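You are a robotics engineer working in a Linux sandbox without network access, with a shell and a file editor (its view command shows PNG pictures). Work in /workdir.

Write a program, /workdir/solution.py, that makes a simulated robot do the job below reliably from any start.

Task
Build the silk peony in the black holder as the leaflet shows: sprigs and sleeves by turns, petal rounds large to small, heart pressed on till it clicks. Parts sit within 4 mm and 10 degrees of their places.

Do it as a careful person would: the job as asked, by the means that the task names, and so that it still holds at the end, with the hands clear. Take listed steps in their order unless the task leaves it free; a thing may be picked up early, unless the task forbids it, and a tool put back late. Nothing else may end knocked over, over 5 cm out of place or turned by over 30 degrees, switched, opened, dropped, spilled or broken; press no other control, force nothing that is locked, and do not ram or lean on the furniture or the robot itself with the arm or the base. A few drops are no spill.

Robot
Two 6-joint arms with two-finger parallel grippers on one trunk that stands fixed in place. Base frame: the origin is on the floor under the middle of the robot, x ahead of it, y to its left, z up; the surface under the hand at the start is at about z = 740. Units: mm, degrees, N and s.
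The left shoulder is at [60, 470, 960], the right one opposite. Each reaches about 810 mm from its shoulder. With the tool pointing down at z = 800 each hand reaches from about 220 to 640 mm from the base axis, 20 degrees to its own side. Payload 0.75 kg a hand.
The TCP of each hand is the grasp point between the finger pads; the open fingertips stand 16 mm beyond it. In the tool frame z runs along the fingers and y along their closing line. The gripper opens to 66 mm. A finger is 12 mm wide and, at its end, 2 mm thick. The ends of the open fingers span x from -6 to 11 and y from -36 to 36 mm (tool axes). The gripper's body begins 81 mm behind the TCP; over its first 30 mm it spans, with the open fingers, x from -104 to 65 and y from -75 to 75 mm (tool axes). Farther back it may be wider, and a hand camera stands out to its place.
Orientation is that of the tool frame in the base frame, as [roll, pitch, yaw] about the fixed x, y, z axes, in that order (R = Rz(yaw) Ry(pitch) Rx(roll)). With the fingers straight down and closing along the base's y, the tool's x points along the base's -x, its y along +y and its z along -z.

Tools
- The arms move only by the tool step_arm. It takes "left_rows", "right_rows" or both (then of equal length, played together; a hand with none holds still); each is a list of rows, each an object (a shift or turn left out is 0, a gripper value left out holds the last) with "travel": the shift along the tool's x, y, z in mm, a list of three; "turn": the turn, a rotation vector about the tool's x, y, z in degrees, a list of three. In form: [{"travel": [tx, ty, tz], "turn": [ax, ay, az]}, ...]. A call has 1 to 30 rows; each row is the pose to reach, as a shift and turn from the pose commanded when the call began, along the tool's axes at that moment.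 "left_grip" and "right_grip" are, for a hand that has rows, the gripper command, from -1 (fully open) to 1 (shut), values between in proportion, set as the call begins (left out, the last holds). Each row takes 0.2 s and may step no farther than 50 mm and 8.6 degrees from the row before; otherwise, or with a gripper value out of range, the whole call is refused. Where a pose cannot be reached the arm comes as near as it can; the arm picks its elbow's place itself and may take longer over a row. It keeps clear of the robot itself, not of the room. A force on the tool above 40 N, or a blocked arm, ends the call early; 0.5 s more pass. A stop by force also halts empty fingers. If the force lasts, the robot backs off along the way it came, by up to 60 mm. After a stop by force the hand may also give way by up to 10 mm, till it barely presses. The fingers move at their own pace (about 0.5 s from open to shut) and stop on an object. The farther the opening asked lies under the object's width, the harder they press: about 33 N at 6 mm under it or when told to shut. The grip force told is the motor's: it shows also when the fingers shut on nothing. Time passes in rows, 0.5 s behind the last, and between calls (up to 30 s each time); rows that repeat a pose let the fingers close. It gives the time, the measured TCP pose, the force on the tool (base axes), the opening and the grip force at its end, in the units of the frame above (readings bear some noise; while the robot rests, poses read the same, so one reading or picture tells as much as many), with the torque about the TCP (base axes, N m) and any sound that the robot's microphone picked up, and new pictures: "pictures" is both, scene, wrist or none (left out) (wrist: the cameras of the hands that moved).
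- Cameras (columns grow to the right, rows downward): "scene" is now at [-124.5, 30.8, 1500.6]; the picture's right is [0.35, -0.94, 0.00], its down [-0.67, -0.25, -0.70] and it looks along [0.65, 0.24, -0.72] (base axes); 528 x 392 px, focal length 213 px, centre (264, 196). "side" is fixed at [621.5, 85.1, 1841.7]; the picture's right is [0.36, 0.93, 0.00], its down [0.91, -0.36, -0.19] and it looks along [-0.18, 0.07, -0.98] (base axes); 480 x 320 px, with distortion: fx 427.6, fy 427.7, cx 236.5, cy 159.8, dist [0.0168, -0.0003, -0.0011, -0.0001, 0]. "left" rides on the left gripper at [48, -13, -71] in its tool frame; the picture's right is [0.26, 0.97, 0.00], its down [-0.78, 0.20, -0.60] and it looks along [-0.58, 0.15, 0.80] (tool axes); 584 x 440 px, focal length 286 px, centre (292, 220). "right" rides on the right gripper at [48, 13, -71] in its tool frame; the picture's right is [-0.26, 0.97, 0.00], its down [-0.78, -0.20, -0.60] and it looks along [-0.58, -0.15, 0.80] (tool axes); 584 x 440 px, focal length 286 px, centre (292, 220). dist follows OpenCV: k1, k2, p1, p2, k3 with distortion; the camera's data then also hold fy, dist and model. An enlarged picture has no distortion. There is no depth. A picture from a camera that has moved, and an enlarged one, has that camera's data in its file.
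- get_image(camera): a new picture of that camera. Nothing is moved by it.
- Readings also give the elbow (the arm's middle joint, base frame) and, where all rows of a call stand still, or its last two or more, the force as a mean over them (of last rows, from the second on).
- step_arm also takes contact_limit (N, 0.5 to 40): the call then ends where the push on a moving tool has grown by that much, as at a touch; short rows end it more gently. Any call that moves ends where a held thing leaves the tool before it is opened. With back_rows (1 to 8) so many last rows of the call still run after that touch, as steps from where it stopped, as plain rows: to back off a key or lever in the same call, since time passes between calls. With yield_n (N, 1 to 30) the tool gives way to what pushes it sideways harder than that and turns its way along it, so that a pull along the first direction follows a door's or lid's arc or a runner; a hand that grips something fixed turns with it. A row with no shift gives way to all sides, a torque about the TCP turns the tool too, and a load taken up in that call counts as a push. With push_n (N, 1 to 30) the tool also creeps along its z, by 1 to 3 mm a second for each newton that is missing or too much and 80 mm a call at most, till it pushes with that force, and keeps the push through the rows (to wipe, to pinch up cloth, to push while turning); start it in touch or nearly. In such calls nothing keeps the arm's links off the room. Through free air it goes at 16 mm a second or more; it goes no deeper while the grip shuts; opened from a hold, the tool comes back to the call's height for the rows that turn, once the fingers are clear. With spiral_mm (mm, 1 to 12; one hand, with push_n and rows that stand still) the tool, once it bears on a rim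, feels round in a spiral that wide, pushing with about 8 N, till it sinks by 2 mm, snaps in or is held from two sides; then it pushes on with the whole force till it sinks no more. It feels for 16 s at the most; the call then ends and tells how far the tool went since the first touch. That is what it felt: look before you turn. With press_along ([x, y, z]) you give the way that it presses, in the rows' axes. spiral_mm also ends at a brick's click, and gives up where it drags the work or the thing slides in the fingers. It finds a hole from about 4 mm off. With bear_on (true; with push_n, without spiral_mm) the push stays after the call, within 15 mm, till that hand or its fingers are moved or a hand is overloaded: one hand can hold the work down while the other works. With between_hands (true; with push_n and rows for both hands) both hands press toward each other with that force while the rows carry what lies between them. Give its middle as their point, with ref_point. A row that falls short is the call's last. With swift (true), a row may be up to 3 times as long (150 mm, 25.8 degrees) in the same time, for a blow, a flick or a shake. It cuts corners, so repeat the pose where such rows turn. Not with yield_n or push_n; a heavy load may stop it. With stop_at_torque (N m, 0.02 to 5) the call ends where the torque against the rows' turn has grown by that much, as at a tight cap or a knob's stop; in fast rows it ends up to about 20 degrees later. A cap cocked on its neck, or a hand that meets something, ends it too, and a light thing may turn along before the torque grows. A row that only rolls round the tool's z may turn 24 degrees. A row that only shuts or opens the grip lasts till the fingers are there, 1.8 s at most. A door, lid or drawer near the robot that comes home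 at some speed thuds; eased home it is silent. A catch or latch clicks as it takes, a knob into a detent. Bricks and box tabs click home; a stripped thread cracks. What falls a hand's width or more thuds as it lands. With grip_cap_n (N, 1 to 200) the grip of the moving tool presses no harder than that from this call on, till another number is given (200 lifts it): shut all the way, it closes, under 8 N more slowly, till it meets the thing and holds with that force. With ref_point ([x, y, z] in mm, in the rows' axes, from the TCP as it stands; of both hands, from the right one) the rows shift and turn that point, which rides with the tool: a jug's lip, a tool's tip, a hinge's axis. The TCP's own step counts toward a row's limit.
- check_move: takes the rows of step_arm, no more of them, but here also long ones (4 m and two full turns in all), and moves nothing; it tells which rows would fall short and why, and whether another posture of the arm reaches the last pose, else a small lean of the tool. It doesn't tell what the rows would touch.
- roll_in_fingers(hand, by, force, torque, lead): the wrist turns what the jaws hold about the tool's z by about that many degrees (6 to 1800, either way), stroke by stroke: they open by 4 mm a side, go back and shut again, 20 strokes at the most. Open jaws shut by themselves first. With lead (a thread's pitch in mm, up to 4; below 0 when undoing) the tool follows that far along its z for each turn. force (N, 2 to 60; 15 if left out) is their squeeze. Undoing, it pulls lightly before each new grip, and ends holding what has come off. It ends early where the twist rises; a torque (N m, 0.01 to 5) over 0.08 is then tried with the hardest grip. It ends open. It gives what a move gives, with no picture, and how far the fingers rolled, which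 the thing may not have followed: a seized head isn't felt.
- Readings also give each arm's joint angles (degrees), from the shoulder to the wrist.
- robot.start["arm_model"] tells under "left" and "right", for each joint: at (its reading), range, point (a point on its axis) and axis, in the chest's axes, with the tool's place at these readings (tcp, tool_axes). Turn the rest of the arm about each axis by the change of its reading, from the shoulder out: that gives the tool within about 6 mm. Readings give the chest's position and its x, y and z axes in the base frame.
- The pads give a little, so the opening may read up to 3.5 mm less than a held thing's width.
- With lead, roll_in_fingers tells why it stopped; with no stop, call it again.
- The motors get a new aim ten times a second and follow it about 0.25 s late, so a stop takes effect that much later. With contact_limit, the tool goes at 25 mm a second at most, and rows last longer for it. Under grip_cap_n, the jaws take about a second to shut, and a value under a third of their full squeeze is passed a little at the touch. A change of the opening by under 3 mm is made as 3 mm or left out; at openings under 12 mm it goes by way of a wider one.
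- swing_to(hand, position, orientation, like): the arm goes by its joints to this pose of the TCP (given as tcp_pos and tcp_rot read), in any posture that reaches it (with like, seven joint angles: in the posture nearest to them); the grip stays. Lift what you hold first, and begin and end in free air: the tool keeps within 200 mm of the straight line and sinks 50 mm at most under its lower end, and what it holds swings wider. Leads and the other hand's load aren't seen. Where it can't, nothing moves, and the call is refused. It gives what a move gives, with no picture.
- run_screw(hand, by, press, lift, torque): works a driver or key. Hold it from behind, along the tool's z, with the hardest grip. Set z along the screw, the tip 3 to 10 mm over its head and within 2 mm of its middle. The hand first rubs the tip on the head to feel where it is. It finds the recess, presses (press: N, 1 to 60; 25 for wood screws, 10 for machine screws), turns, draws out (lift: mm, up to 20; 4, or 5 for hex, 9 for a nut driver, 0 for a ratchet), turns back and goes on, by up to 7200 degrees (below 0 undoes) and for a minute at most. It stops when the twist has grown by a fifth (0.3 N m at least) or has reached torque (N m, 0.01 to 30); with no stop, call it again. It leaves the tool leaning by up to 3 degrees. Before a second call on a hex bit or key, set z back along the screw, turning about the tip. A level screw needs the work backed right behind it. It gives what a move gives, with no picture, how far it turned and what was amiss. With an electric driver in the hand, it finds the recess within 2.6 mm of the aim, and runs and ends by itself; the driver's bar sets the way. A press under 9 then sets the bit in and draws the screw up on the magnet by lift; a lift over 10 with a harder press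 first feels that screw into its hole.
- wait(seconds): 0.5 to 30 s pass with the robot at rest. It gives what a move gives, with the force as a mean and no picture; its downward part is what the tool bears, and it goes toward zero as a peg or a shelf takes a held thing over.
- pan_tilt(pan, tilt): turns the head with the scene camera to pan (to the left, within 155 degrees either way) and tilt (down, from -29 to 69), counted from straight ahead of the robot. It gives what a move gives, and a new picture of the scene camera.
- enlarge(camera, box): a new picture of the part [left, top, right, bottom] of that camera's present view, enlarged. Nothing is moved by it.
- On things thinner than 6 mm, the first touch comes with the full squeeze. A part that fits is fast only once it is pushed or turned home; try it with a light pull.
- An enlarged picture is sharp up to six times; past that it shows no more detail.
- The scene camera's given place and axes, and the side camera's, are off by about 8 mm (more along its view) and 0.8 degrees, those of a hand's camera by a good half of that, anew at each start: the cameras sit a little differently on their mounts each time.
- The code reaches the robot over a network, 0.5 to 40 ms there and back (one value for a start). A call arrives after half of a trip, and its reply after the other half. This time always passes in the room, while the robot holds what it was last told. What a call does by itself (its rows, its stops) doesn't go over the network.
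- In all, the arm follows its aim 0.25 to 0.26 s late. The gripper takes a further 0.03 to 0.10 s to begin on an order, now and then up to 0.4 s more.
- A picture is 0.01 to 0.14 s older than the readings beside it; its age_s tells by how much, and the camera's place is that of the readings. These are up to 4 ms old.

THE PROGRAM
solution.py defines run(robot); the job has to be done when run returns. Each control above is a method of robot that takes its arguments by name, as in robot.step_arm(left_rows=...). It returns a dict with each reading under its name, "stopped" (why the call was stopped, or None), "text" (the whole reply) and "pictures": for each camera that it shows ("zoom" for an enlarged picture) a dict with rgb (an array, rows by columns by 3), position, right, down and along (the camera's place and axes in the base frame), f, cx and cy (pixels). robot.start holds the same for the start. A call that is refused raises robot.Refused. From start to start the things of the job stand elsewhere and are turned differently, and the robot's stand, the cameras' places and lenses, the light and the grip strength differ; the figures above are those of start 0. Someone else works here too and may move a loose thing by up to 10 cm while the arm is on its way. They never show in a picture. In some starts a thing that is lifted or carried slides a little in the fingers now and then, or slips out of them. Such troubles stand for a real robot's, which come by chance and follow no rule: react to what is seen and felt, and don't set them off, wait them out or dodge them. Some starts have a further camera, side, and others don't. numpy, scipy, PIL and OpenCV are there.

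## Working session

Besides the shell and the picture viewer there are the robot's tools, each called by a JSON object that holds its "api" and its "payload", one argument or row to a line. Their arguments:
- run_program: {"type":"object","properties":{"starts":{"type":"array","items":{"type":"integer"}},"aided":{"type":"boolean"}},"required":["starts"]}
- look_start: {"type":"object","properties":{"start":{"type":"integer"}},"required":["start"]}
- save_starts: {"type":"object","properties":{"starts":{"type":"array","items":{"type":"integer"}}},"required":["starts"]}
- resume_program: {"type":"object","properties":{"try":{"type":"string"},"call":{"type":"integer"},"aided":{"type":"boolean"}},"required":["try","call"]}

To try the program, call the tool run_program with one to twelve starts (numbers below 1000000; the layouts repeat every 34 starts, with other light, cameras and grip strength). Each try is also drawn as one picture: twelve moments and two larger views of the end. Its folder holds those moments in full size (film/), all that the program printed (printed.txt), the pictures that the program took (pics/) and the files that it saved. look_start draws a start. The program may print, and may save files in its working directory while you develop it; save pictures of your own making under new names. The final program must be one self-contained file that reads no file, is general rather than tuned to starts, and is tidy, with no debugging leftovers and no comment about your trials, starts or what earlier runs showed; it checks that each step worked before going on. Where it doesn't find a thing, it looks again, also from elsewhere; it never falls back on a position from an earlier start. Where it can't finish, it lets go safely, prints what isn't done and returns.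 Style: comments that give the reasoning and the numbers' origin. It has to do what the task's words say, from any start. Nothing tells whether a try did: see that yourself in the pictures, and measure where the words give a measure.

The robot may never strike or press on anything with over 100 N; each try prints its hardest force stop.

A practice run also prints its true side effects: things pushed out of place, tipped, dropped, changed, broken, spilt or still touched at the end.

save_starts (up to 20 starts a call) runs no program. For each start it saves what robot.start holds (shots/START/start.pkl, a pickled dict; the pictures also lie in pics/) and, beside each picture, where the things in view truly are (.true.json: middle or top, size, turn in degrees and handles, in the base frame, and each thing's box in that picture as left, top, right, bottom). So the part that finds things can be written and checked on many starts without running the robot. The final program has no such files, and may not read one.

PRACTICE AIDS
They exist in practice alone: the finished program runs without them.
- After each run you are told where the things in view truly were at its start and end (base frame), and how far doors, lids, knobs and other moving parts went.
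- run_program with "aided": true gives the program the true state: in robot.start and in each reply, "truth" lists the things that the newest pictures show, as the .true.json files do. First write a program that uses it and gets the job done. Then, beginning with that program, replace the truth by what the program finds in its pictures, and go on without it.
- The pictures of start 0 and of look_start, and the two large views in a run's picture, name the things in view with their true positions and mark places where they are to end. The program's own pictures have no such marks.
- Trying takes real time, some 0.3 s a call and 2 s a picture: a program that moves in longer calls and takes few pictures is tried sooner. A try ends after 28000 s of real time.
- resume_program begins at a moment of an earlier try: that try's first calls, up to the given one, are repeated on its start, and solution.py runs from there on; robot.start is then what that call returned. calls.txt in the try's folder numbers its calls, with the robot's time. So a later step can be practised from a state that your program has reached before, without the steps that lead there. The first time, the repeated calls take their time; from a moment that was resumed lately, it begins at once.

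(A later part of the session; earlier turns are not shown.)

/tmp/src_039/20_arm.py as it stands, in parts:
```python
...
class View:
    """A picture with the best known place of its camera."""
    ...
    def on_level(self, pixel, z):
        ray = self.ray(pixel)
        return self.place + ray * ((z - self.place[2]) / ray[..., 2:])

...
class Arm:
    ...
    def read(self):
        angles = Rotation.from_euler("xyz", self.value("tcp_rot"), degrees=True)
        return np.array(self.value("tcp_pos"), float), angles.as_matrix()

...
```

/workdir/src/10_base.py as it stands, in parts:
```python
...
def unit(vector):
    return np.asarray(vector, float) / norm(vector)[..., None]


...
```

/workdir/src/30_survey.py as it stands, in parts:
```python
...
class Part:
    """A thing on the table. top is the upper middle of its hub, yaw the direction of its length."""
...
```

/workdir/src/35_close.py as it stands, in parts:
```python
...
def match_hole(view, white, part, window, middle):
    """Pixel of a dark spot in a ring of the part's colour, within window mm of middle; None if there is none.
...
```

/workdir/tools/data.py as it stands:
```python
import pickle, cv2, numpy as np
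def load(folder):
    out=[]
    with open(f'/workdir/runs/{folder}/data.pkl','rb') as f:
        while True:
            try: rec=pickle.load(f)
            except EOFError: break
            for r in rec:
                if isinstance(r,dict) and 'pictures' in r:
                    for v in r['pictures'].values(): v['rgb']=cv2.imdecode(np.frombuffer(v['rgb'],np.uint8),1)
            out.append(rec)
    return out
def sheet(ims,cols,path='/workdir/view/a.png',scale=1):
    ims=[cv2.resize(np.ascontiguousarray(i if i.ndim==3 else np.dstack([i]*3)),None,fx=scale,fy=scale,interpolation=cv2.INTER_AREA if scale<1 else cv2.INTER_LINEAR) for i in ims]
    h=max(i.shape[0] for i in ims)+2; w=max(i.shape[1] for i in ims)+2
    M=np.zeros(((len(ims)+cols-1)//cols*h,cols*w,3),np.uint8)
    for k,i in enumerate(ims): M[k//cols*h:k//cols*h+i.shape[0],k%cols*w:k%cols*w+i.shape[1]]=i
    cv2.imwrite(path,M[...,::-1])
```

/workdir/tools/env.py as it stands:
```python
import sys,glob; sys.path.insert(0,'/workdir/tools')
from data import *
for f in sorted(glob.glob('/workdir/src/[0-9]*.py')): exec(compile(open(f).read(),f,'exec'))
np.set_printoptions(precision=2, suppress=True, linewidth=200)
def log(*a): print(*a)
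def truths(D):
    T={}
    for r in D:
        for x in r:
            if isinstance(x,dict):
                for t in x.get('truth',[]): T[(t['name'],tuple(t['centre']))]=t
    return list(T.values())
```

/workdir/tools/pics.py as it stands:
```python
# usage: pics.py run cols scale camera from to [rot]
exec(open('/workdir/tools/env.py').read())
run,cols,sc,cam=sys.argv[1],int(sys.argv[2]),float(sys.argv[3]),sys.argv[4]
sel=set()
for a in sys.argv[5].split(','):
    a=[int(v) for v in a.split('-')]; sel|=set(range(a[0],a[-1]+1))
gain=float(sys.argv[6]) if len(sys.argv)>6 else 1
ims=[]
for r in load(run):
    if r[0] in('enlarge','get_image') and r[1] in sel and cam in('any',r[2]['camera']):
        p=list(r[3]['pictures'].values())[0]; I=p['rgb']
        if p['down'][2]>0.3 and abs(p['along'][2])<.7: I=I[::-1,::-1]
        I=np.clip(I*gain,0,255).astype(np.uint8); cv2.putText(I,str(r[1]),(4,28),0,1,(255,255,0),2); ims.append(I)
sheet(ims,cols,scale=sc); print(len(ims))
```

View /workdir/view/b.png

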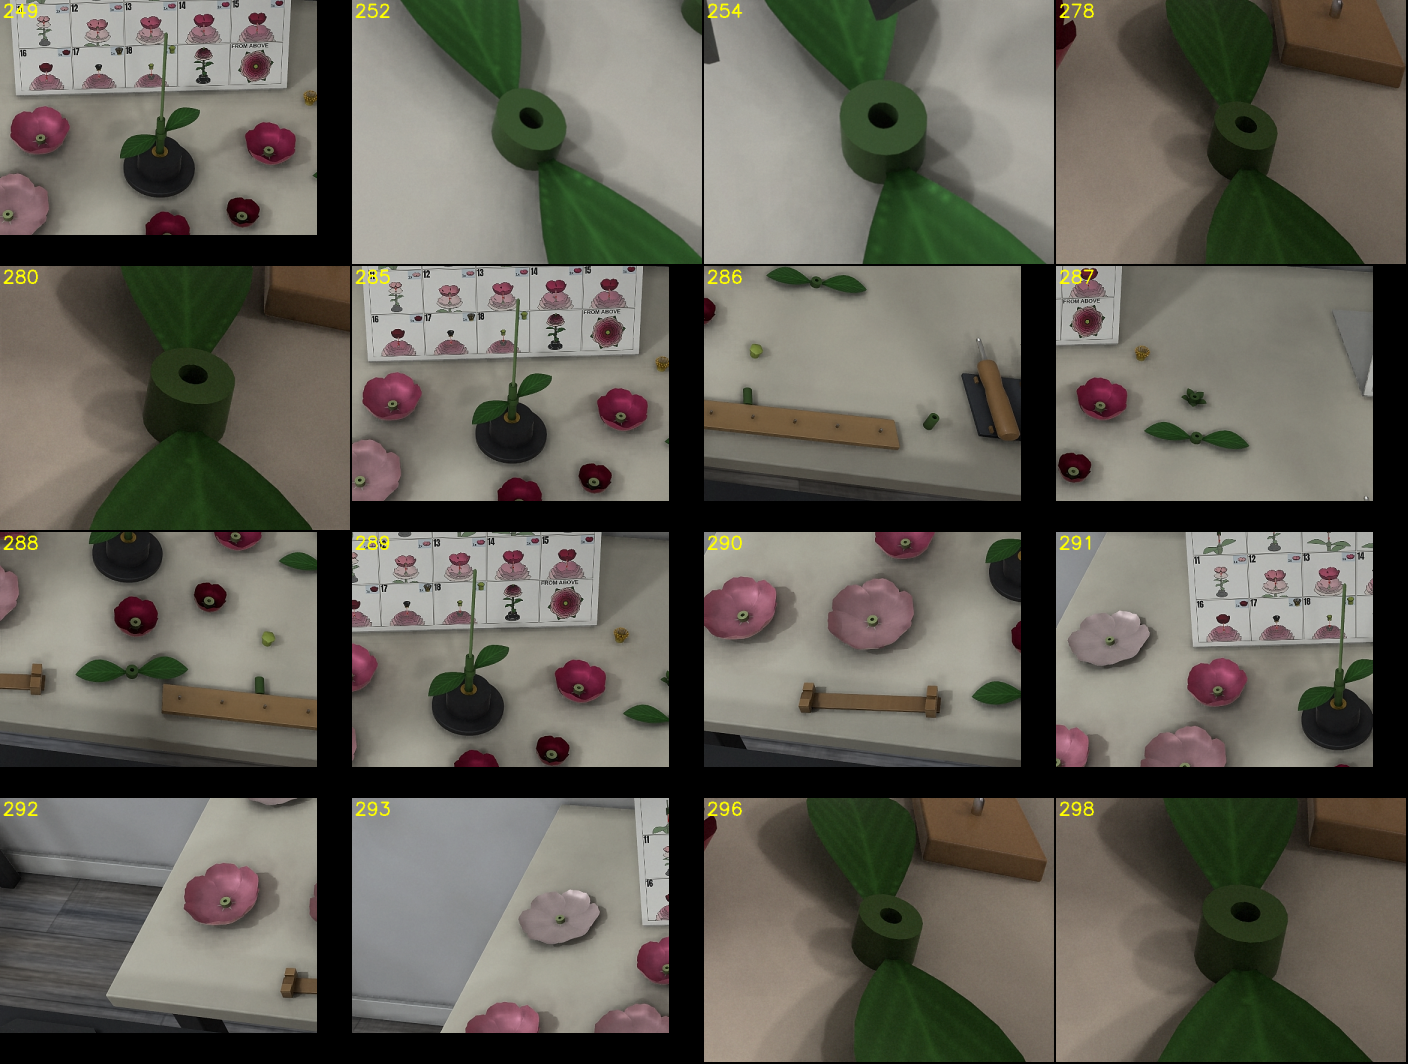

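View /workdir/view/a.png

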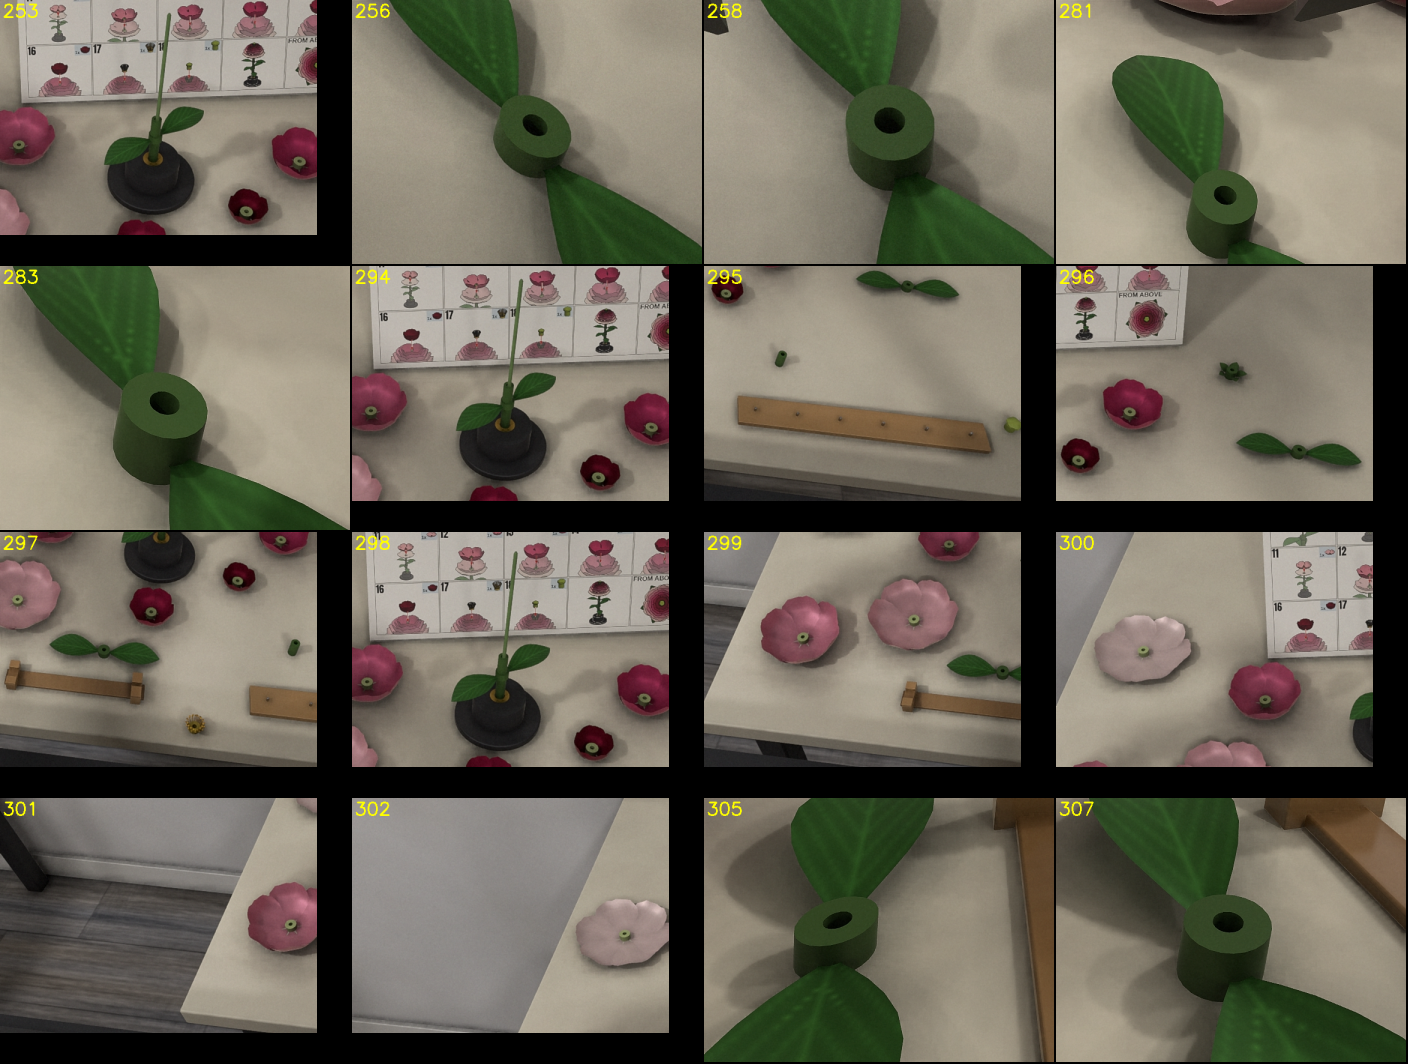

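```bash
cd /workdir && cat > /tmp/t1.py <<'E'
exec(open('/workdir/tools/env.py').read())
for run,calls,top in (('042_start2',(278,280,296,298),[331.5,14.7,748.5]),('042_start31',(146,148,281,283,305,307),[358,50,748.5])):
    D=load(run); pics={r[1]:r[3] for r in D if r[0] in('enlarge','get_image')}
    for r in D:
        if r[0]=='view' and r[1] in calls:
            v=View(list(pics[r[1]]['pictures'].values())[0],r[3],r[4]); t=np.array(top if r[1]>200 else [333,-46,748.5])
            p=match_hole(v,r[5],Part('sprig',t),18,t)
            print(run,r[1],'cam',v.place-t,'ray',unit(t-v.place),p,None if p is None else v.on_level(p,748.5))
E
python3 /tmp/t1.py; grep -h calibrated -A2 runs/042_start31/log.txt runs/042_start2/log.txt
```

```text
042_start2 278 cam [ 28.45 133.51 107.08] ray [-0.16 -0.77 -0.62] [266.07 231.32] [332.35  12.4  748.5 ]
042_start2 280 cam [  1.25 102.21  73.84] ray [-0.01 -0.81 -0.59] [260.67 257.89] [332.91  13.13 748.5 ]
042_start2 296 cam [ 29.72 132.22  98.22] ray [-0.18 -0.79 -0.59] [271.37 242.42] [332.3   12.47 748.5 ]
042_start2 298 cam [  5.92 100.94  74.52] ray [-0.05 -0.8  -0.59] [266.86 248.69] [332.55  12.65 748.5 ]
042_start31 146 cam [ 67.81  88.64 104.64] ray [-0.44 -0.58 -0.68] [273.76 104.44] [335.12 -42.36 748.5 ]
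042_start31 148 cam [47.98 81.1  74.97] ray [-0.4  -0.67 -0.62] [267.56 207.68] [334.8  -41.73 748.5 ]
042_start31 281 cam [-53.5  -77.02  80.83] ray [ 0.43  0.62 -0.65] [303.34 113.61] [357.86  41.58 748.5 ]
042_start31 283 cam [-55.02 -76.98  70.99] ray [ 0.47  0.65 -0.6 ] [311.49 210.76] [356.5   40.02 748.5 ]
042_start31 305 cam [-14.65 155.36 126.06] ray [ 0.07 -0.77 -0.63] [359.55 235.2 ] [359.31  52.03 748.5 ]
042_start31 307 cam [46.79 82.24 67.96] ray [-0.4  -0.71 -0.58] [296.02 231.81] [360.19  53.17 748.5 ]
69 97s calibrated 0.16752394494340717 [40, 55, 28] [-0.01  1.   -0.55  0.    0.06  4.26 -1.66  2.44 -0.86  0.13 -0.71  0.    1.19  2.19 -1.98  0.11  0.1  -0.48  0.27 -0.14  0.36 -0.8  -0.53 -4.26  0.43  0.19  0.48 -0.26 -0.12  0.01 -2.67 -0.1   9.08 -0.06  0.04  0.37
  6.38 -6.21 -0.83  0.05  0.63 -0.44]
70 119s travel left [ 58.87  34.02  82.71 -14.44  89.23 -32.14] 1
--
69 101s calibrated 0.07710264237005404 [38, 61, 26] [ 0.54 -0.64 -0.12 -0.88 -1.12 -0.09 -0.48 -0.21 -0.78  0.07  0.67 -0.03  2.68  3.89 -6.76  0.66 -0.17 -0.05  0.7   0.54 -0.55 -3.16  1.14 -0.59  0.94  1.43 -1.82 -0.05 -0.32  0.04 -2.93  0.41 -1.84 -0.09 -0.    0.23
 -1.94 -4.09  8.48  0.69 -0.11 -0.5 ]
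70 121s travel left [ 50.53  18.19 111.47 -16.35  77.91 -26.15] 1
```

```bash
cd /workdir && grep -n -E -A12 "s draw " runs/042_start22/log.txt | cut -c1-330 | head -40; grep -E -B6 -A1 "345 467s TROUBLE" runs/042_start22/log.txt | cut -c1-200; python3 tools/pics.py 042_start22 4 0.6 any 865-890 1.2
```

```text
45:97 140s draw 70 mm petal round left [633.09   9.07 747.5 ] 0 46
46-98 144s travel left [38.6  58.39 56.07  0.19 20.61 -1.68] 1
47-109 155s down [-1.82  1.97 -2.81] [-1.49 -1.87  0.02] [5.8 5.1 5.8 5.2 5.2 8.5 6.9 7.9 8.1 5.8]
48-111 157s drawn [-0.2  -0.75  1.93] [604.07  33.32 743.88] [12.9, -9.5, 5.9]
49-113 158s drawn [-1.27  0.5   0.89] [589.55  44.61 742.99] [16.9, -13.0, 3.2]
50-115 160s drawn [-0.25  1.21  0.17] [576.84  53.3  742.82] [18.0, -13.7, 1.4]
51-117 162s travel left [-12.69 -30.01 114.88   0.82  86.14  -4.27] 1
52-126 166s survey [('56 mm petal round', [446.0, 25.0, 748.0]), ('112 mm petal round', [498.0, 307.0, 748.0]), ('98 mm petal round', [387.0, 461.0, 748.0]), ('84 mm petal round', [582.0, 248.0, 748.0]), ('70 mm petal round', [633.0, 6.0, 748.0]), ('122 mm petal round', [747.0, 461.0, 748.0]), ('42 mm petal round', [535.0, -1.0,
53-126 166s blocked 70 mm petal round
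54:126 166s draw 70 mm petal round left [633.5   6.  747.5] 0 46
55-127 172s travel left [38.77 58.94 54.94  0.2  21.19 -1.69] 1
56-138 186s down [-2.57  0.94 -3.01] [-1.19 -1.33  0.15] [4.8 4.5 4.7 6.2 5.9 6.8 5.5 6.1 7.8 6.6]
57-140 188s drawn [ 0.43 -0.1   2.24] [603.92  29.69 743.78] [12.9, -10.1, 5.8]
58-142 189s drawn [-0.55  0.96  1.08] [589.35  41.21 742.7 ] [16.1, -11.1, 1.9]
59-144 190s drawn [ 0.58  0.47 -0.11] [576.56  51.14 742.81] [17.2, -12.0, 1.9]
60-146 192s travel left [-12.69 -30.01 114.88   0.82  86.14  -4.27] 1
61-155 197s survey [('56 mm petal round', [446.0, 25.0, 748.0]), ('112 mm petal round', [498.0, 307.0, 748.0]), ('84 mm petal round', [582.0, 249.0, 748.0]), ('70 mm petal round', [652.0, -3.0, 748.0]), ('98 mm petal round', [388.0, 461.0, 748.0]), ('42 mm petal round', [535.0, -1.0, 748.0]), ('122 mm petal round', [747.0, 461.0
62-155 197s blocked 70 mm petal round
63-156 204s travel left [ 40.76  35.84  80.44 -22.11  85.86 -44.8 ] 1
64-160 211s outline stem [361.75 257.2  757.69] [-0.   -1.    0.04] 0.45723250289474454
65-160 211s inspect stem [361.75 257.2  757.69] [-0.51 -1.67  0.69] 0.45723250289474454
66-167 218s down [-0.57 -0.03  0.43] [-0.08  0.23 -0.1 ] [-4.2  3.   3.9  4.4  4.6  3.9  4.4]
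332 451s confirm ('sleeve', 0) 13.0
332 451s relocate sprig right [ 517.  -153.   748.5] [451.  -48.  748.5] 36.0
333 453s travel right [ 31.48  28.72  90.21  18.54  55.89 -76.24] 1
337 460s inspect sprig [ 511.38 -158.9   759.18] [-5.62 -5.9  10.68] 0.21003271765251638
344 466s down [-0.4  -1.21 -0.35] [-0.18  0.3   0.16] [3.5 2.8 4.2 3.3 3.6 3.9 4.1]
345 467s gripped sprig 0.0 96.0 18 [-0.31  0.   -0.95] [ 6.39  0.   18.49]
345 467s TROUBLE the sprig was not gripped
349 472s travel right [-11.78 -29.96 114.58  -1.14  86.27  -2.79] 1
2
```

View /workdir/view/a.png

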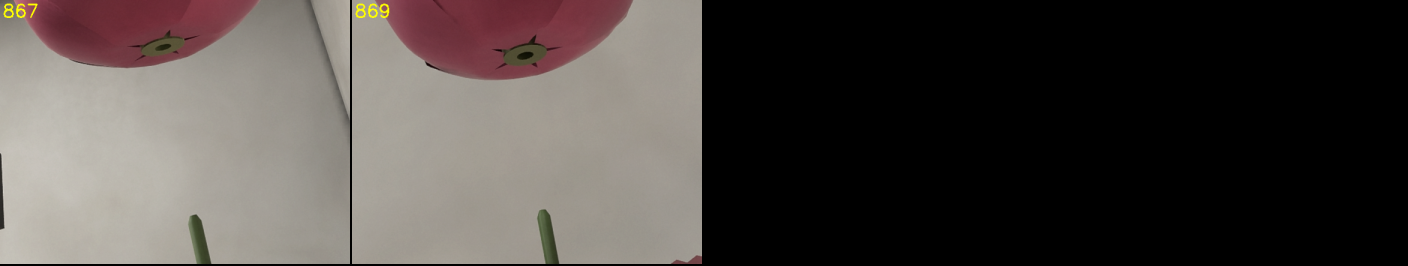

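```bash
cd /workdir && python3 tools/pics.py 042_start22 4 0.6 left 97-146 1.3; cp view/a.png view/b.png; python3 tools/pics.py 042_start22 2 0.6 right 333-338 1.2; cat tools/truth.py | head -20
```

```text
8
2
import json, glob
def things(s):
    out={}
    for f in glob.glob(f'/workdir/shots/{s}/pics/*.true.json'):
        for t in json.load(open(f))['things']:
            out[(t['name'],tuple(t['centre']))]=t
    return [out[k] for k in sorted(out)]
```

View /workdir/view/b.png

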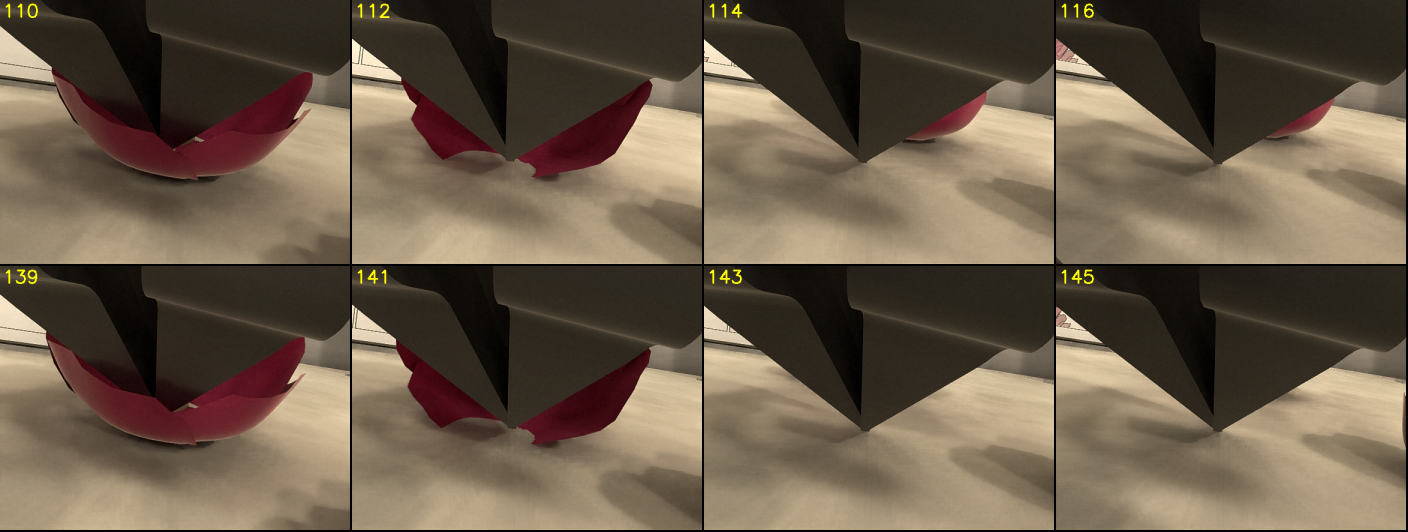

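View /workdir/view/a.png

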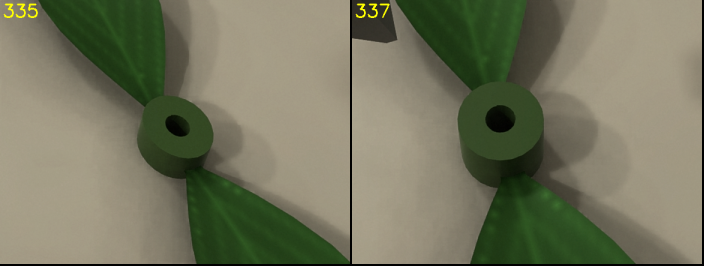

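```bash
cd /workdir && cat > /tmp/t1.py <<'E'
exec(open('/workdir/tools/env.py').read())
for run,calls,top in (('042_start22',(335,337),[517,-153,748.5]),):
    D=load(run); pics={r[1]:r[3] for r in D if r[0] in('enlarge','get_image')}
    for r in D:
        if r[0]=='view' and r[1] in calls:
            v=View(list(pics[r[1]]['pictures'].values())[0],r[3],r[4]); t=np.array(top)
            p=match_hole(v,r[5],Part('sprig',t),18,t)
            print(run,r[1],'cam',v.place-t,'ray',unit(t-v.place),p,None if p is None else v.on_level(p,748.5), list(pics[r[1]]['pictures'].values())[0].get('age_s'))
    for r in D:
        if r[0]=='step_arm' and 332<r[1]<340: print(r[1],r[3]['right_tcp_pos'],r[3]['right_joint angles'])
E
python3 /tmp/t1.py; grep -h calibrated -A1 runs/042_start22/log.txt; grep -h "inspect" runs/042_start22/log.txt | cut -c1-110; grep -h "inspect" runs/04[12]_*/log.txt | grep -E "round|sprig|calyx" | sed 's/.*\] \[//; s/\]//' | awk '{printf "%.0f ", $3}'
```

```text
042_start22 335 cam [-75.71 -85.2  168.  ] ray [ 0.37  0.42 -0.83] [289.19 228.98] [ 516.02 -153.76  748.5 ] 0.04
042_start22 337 cam [-11.77 -65.84 106.06] ray [ 0.09  0.53 -0.85] [336.74 240.17] [ 512.14 -151.93  748.5 ] 0.035
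333 [289.3, -521.6, 1075.9] [-12.7, -29.0, 0.0, 114.7, 0.1, 85.9, -3.8]
334 [441.6, -174.3, 861.3] [31.3, 28.3, 0.0, 90.3, 19.0, 56.4, -76.3]
336 [505.2, -155.1, 798.6] [29.7, 45.4, 0.0, 72.0, 18.4, 57.8, -77.9]
338 [506.4, -158.9, 795.5] [29.2, 45.6, 0.0, 72.5, 18.6, 57.2, -78.3]
339 [503.9, -161.1, 782.9] [29.1, 46.5, 0.0, 73.4, 18.9, 55.8, -79.0]
69 94s calibrated 0.07116640764768789 [40, 80, 37] [ 0.16 -0.03 -0.12 -0.4  -1.01  1.75 -0.75  0.24  0.18 -0.05  0.15 -0.01  4.33 -2.38 -0.77  0.14  0.37  0.12 -0.5  -0.11  0.33  1.43 -1.06  0.48  0.32 -0.72  0.17  0.1  -0.05 -0.03 -5.16 -2.38  0.22  0.22 -0.05 -0.44
  0.12  1.27  0.27 -0.36 -0.12 -0.05]
74 116s inspect 84 mm petal round [666.66 190.16 746.35] [ 1.05 -0.23 -1.15] 0.07213485664066555
160 211s inspect stem [361.75 257.2  757.69] [-0.51 -1.67  0.69] 0.45723250289474454
213 281s inspect sprig [ 452.22 -137.55  748.65] [-0.78 -0.55  0.15] 0.10335053731088999
237 315s inspect sprig [387.75  76.78 748.99] [-0.25 -1.22  0.49] 0.08031802969166067
288 391s inspect sleeve [413.85 -58.25 760.84] [-0.14 -0.36 -1.16] 0.10480852732238051
337 460s inspect sprig [ 511.38 -158.9   759.18] [-5.62 -5.9  10.68] 0.21003271765251638
364 489s inspect sprig [ 434.2  -116.43  748.91] [-0.8  -0.43  0.41] 0.05723746132863202
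410 566s inspect sleeve [ 404.38 -107.19  761.78] [-2.15 -0.73 -0.22] 0.09999574086963946
460 635s inspect sprig [ 606.83 -195.02  749.2 ] [-1.17  0.98  0.7 ] 0.08342413278249143
486 672s inspect sprig [441.73 -56.77 749.17] [-0.27  0.23  0.67] 0.012524666873584821
542 747s inspect sleeve [ 407.45 -248.23  761.09] [-0.19  0.34 -0.91] 0.09129003442272547
566 782s inspect sleeve [433.67 -47.66 761.36] [ 0.67  0.34 -0.64] 0.17453734813578556
614 849s inspect calyx [ 455.04 -321.2   752.01] [-3.06  1.39  0.01] 0.09977708301429244
638 885s inspect calyx [432.08 -48.87 751.15] [-0.92 -0.87 -0.85] 0.01831735095027745
693 958s inspect 122 mm petal round [753.61 464.32 747.36] [ 7.19  4.62 -0.14] 0.06416115698472888
743 1027s inspect 112 mm petal round [500.01 307.92 747.06] [ 1.42  1.11 -0.44] 0.11949460454763891
797 1096s inspect 98 mm petal round [388.75 461.8  746.61] [ 1.09  1.1  -0.89] 0.0018325624022816514
853 1170s inspect 84 mm petal round [583.89 248.94 747.36] [ 3.36 -3.91 -0.14] 0.08382011070165836
-1 -1 1 0 0 -0 1 -0 -0 0 0 -0 -0 -1 -1 -1 -1 -0 -0 -0 -1 -2 -2 1 -0 -0 -2 -1 -0 -1 0 1 0 -1 0 -0 0 -1 0 -0 -1 0 0 11 0 1 1 0 -1 -0 -0 -1 -0 -3 -4 -3 -15 -0 1 -0 -0 -1 -1 -0 -1 -0 -0 -0 1 -2 -0 0 -2 -2 
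```

```bash
cd /workdir && cat dev/f2.py dev/f3.py tools/replay.py tools/data.py tools/mkstate.py tools/dry.py tools/dry.sh; ls states; ls runs/042_start11; grep -E "survey" runs/042_start22/log.txt | sed -n 5,7p | cut -c1-900
```

```text
def probe(B):
    rng=np.random.default_rng(1); out=[]; arm=B.right
    B.travel(arm,arm.solve(np.array([420,-150,1050.]),lean(50,60)))
    while len(out)<150:
        ax=lean(rng.uniform(0,125),rng.uniform(60,80)); w=np.array([rng.uniform(60,260),rng.uniform(-300,250),rng.uniform(1000,1130)]); p=w+200*ax[:,2]
        q=arm.solve(p,ax)
        if q is None: continue
        tcp,a=arm.command
        out.append(('right',p,ax,q,B.robot.check_move(right_rows=[{'travel':(a.T@(p-tcp)).tolist(),'turn':turn_of(a.T@ax).tolist()}])['text']))
    pickle.dump(out,open('probe.pkl','wb'))
def main(robot):
    B=Florist(robot)
    B.calibrate()
    try:
        for kind,width in STEPS: B.step(kind,width)
    except Trouble as e: log('GAVE UP',e)
    for arm in B.arms: B.park(arm)
    log('DONE'); probe(B)
def run(robot): guarded(main,robot)
def main(robot):
    B=Florist(robot)
    B.calibrate()
    B.prepare=lambda:None
    B.attempt(B.step)
    log('DONE')
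def run(robot): guarded(main,robot)
# exec this after setting RUN and MAIN (dev file); gives B, D and ERR
exec(open('/workdir/tools/env.py').read())
import traceback
class End(BaseException): pass
class Replay:
    Refused=RuntimeError
    def __init__(s,D,stop): s.start=D[0][1]; s.D=[r for r in D[1:] if len(r)==4 and isinstance(r[3],dict) and 'pictures' in r[3]]; s.i=0; s.stop=stop
    def __getattr__(s,name):
        def call(**k):
            if s.i>=min(len(s.D),s.stop): raise End('end')
            r=s.D[s.i]
            if r[0]!=name: raise End(f'diverged at {r[1]}: {name} for {r[0]}')
            s.i+=1; return dict(r[3],text=r[3].get('text',''))
        return call
def dump(*a): pass
QUIET=[True]
def log(*a):
    if not QUIET[0]: print(*a)
_init=Bench.__init__
def init(self,robot): _init(self,robot); globals()['B']=self
Bench.__init__=init
def replay(run,main,stop=10**9):
    QUIET[0]=True; D=load(run); globals()['D']=D
    try: main(Replay(D,stop))
    except (End,Trouble) as e: print('replay ended:',e); globals()['ERR']=e
    QUIET[0]=False
import pickle, cv2, numpy as np
def load(folder):
    out=[]
    with open(f'/workdir/runs/{folder}/data.pkl','rb') as f:
        while True:
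            try: rec=pickle.load(f)
            except EOFError: break
            for r in rec:
                if isinstance(r,dict) and 'pictures' in r:
                    for v in r['pictures'].values(): v['rgb']=cv2.imdecode(np.frombuffer(v['rgb'],np.uint8),1)
            out.append(rec)
    return out
def sheet(ims,cols,path='/workdir/view/a.png',scale=1):
    ims=[cv2.resize(np.ascontiguousarray(i if i.ndim==3 else np.dstack([i]*3)),None,fx=scale,fy=scale,interpolation=cv2.INTER_AREA if scale<1 else cv2.INTER_LINEAR) for i in ims]
    h=max(i.shape[0] for i in ims)+2; w=max(i.shape[1] for i in ims)+2
    M=np.zeros(((len(ims)+cols-1)//cols*h,cols*w,3),np.uint8)
    for k,i in enumerate(ims): M[k//cols*h:k//cols*h+i.shape[0],k%cols*w:k%cols*w+i.shape[1]]=i
    cv2.imwrite(path,M[...,::-1])
# calibrated states of runs, for dry runs
exec(open('/workdir/tools/replay.py').read())
import pickle,os
os.makedirs('/workdir/states',exist_ok=True)
from truth import things
NM={'stem holder':'holder','flower stem':'stem','leaf sprig':'sprig','stem sleeve':'sleeve','calyx':'calyx','petal round':'round','stamen ring':'stamen','flower heart':'heart'}
for run in sys.argv[1:]:
    D=load(run); s=int(run.split('start')[1])
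    V=[View(r[3]['pictures']['zoom'],*told_pose(r[3]['pictures']['zoom'])) for r in D[:14] if r[0]=='enlarge']
    sc=[r for r in D if r[0]=='portrait']
    if sc:
        for v in V: v.place,v.axes=sc[0][2]
    S=Survey(V,table_colour(V)); R=Room(S)
    kinds=[(p.kind,p.width) for p in S.parts]; want=STEPS+[('holder',0)]
    odd=[(k,kinds.count(k)) for k in set(kinds+want) if kinds.count(k)!=want.count(k)]
    worst=[]
    for t in things(s%34):
        k=NM.get(t['name'])
        if not k: continue
        c=[p for p in S.parts if p.kind==k and (k!='round' or p.width==t['size'][0])]
        if not c or k=='stem': continue
        p=min(c,key=lambda p:norm(p.top[:2]-t['centre'][:2])); worst.append((round(norm(p.top[:2]-t['centre'][:2])),str(p)))
        if t['tilt']>60: p.lie=heading(t['yaw']+90)
    print(run,odd,sorted(worst)[-2:])
    pickle.dump((S.parts,R,D[0][1]),open(f'/workdir/states/{s%34}.pkl','wb'))
# dry.py layouts...: the whole plan on a perfect robot
exec(open('/workdir/tools/env.py').read())
import pickle,time,os,traceback
VERB=os.environ.get('V')
LOG=[]
def log(*a):
    LOG.append(a)
    if VERB and a[0] in('relocate','blocked','TROUBLE','gripped','watch'): print('  ',*a)
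def dump(*a): pass
class Rec: n=0
class Mock:
    Refused=KeyError
    def __init__(s,start): s.start=start; s.r=dict(start,text='heard: click',stopped=None); s.width=13; s.calls=0
    def set(s,side,p,a):
        q=inverse(side,p,a,np.delete(s.r[side+'_joint angles'],2))
        s.r=dict(s.r); s.r[side+'_tcp_pos']=p; s.r[side+'_tcp_rot']=Rotation.from_matrix(a).as_euler('xyz',degrees=True); s.r[side+'_joint angles']=np.insert(q,2,0)
    def step_arm(s,**k):
        s.calls+=1
        for side in('left','right'):
            if side+'_rows' in k:
                p=np.array(s.r[side+'_tcp_pos']); a=Rotation.from_euler('xyz',s.r[side+'_tcp_rot'],degrees=True).as_matrix(); row=k[side+'_rows'][-1]
                s.set(side,p+a@row['travel'],a@turn(row['turn']))
                if side+'_grip' in k: s.r[side+'_gripper_width']=(1-k[side+'_grip'])*33 or s.width
        return s.r
    def swing_to(s,hand,position,orientation,like):
        s.set(hand,np.array(position),Rotation.from_euler('xyz',orientation,degrees=True).as_matrix()); return s.r
Arm.look=lambda *a:None
class Dry(Florist):
    def inspect(s,arm,part,views):
        if hasattr(part,'lie'):
            part.axis=part.lie; part.top=at_height(part.top,TABLE+HUB_RADIUS[part.kind])+part.axis*HUB_HEIGHT[part.kind]/2; del part.lie
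    def take(s,arm,part,grasp):
        s.robot.width=grasp.width; s.takes+=1; s.tilts.append(grasp.tilt); return super().take(arm,part,grasp)
    def sight(s):
        s.right.set_opening(66)
        for j in s.watch_poses(): s.travel(s.right,j)
        return s.mouth()
    def confirm(s):
        for arm in s.arms: s.park(arm)
    def scene_views(s): s.confirm()
    def survey(s,v): pass
def dry(n):
    global B
    parts,room,start=pickle.load(open(f'/workdir/states/{n}.pkl','rb')); LOG.clear()
    B=Dry(Mock(start)); B.takes=0; B.tilts=[]; B.confirm(); B.parts,B.room=parts,room; t=time.time(); out='ok'
    try:
        while B.done<len(STEPS): B.attempt(B.step)
        B.attempt(B.press)
    except Trouble as e: out=f'FAIL at {B.done}: {e}'
    print(n,out,'takes',B.takes,'draws',sum(a[0]=='draw' for a in LOG),'blocked',sorted({str(a[1])[:5] for a in LOG if a[0]=='blocked'}),'troubles',[str(a[1]) for a in LOG if a[0]=='TROUBLE'][:1],'tilt>33:',sum(t>33 for t in B.tilts),f'{time.time()-t:.0f}s',flush=True)
if __name__=='__main__':
    for n in sys.argv[1:]: dry(n)
cd /workdir; export OMP_NUM_THREADS=1 OPENBLAS_NUM_THREADS=1
echo "$@" | tr ' ' '\n' | timeout 570 xargs -P2 -n1 python3 -W ignore tools/dry.py 2>&1 | cut -c1-200
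10.pkl
11.pkl
12.pkl
13.pkl
14.pkl
15.pkl
16.pkl
17.pkl
18.pkl
19.pkl
2.pkl
3.pkl
4.pkl
5.pkl
6.pkl
7.pkl
8.pkl
calls.txt
data.pkl
film
film.png
log.txt
pics
printed.txt
solution.py
155 197s survey [('56 mm petal round', [446.0, 25.0, 748.0]), ('112 mm petal round', [498.0, 307.0, 748.0]), ('84 mm petal round', [582.0, 249.0, 748.0]), ('70 mm petal round', [652.0, -3.0, 748.0]), ('98 mm petal round', [388.0, 461.0, 748.0]), ('42 mm petal round', [535.0, -1.0, 748.0]), ('122 mm petal round', [747.0, 461.0, 748.0]), ('holder', [503.0, 144.0, 780.0]), ('sprig', [453.0, -137.0, 749.0]), ('sprig', [517.0, -153.0, 749.0]), ('sprig', [608.0, -196.0, 749.0]), ('stem', [362.0, 259.0, 757.0]), ('stamen', [317.0, 85.0, 747.0]), ('heart', [318.0, -187.0, 756.0]), ('calyx', [458.0, -323.0, 752.0]), ('sleeve', [408.0, -249.0, 762.0]), ('sleeve', [407.0, -107.0, 762.0]), ('sleeve', [414.0, -58.0, 762.0])] 0
359 476s survey [('56 mm petal round', [446.0, 25.0, 748.0]), ('112 mm petal round', [499.0, 307.0, 748.0]), ('98 mm petal round', [388.0, 461.0, 748.0]), ('70 mm petal round', [652.0, -3.0, 748.0]), ('42 mm petal round', [535.0, -1.0, 748.0]), ('122 mm petal round', [746.0, 460.0, 748.0]), ('84 mm petal round', [581.0, 253.0, 748.0]), ('sprig', [435.0, -116.0, 749.0]), ('sprig', [608.0, -196.0, 749.0]), ('stamen', [317.0, 85.0, 747.0]), ('heart', [318.0, -187.0, 756.0]), ('calyx', [458.0, -323.0, 752.0]), ('sleeve', [408.0, -249.0, 762.0]), ('sleeve', [407.0, -106.0, 762.0]), ('holder', [503.0, 144.0, 780.0])] 1
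909 1233s survey [('56 mm petal round', [437.0, 40.0, 748.0]), ('70 mm petal round', [652.0, -3.0, 748.0]), ('42 mm petal round', [535.0, -1.0, 748.0]), ('stamen', [317.0, 85.0, 747.0]), ('heart', [318.0, -187.0, 756.0]), ('holder', [503.0, 144.0, 780.0])] 1
```

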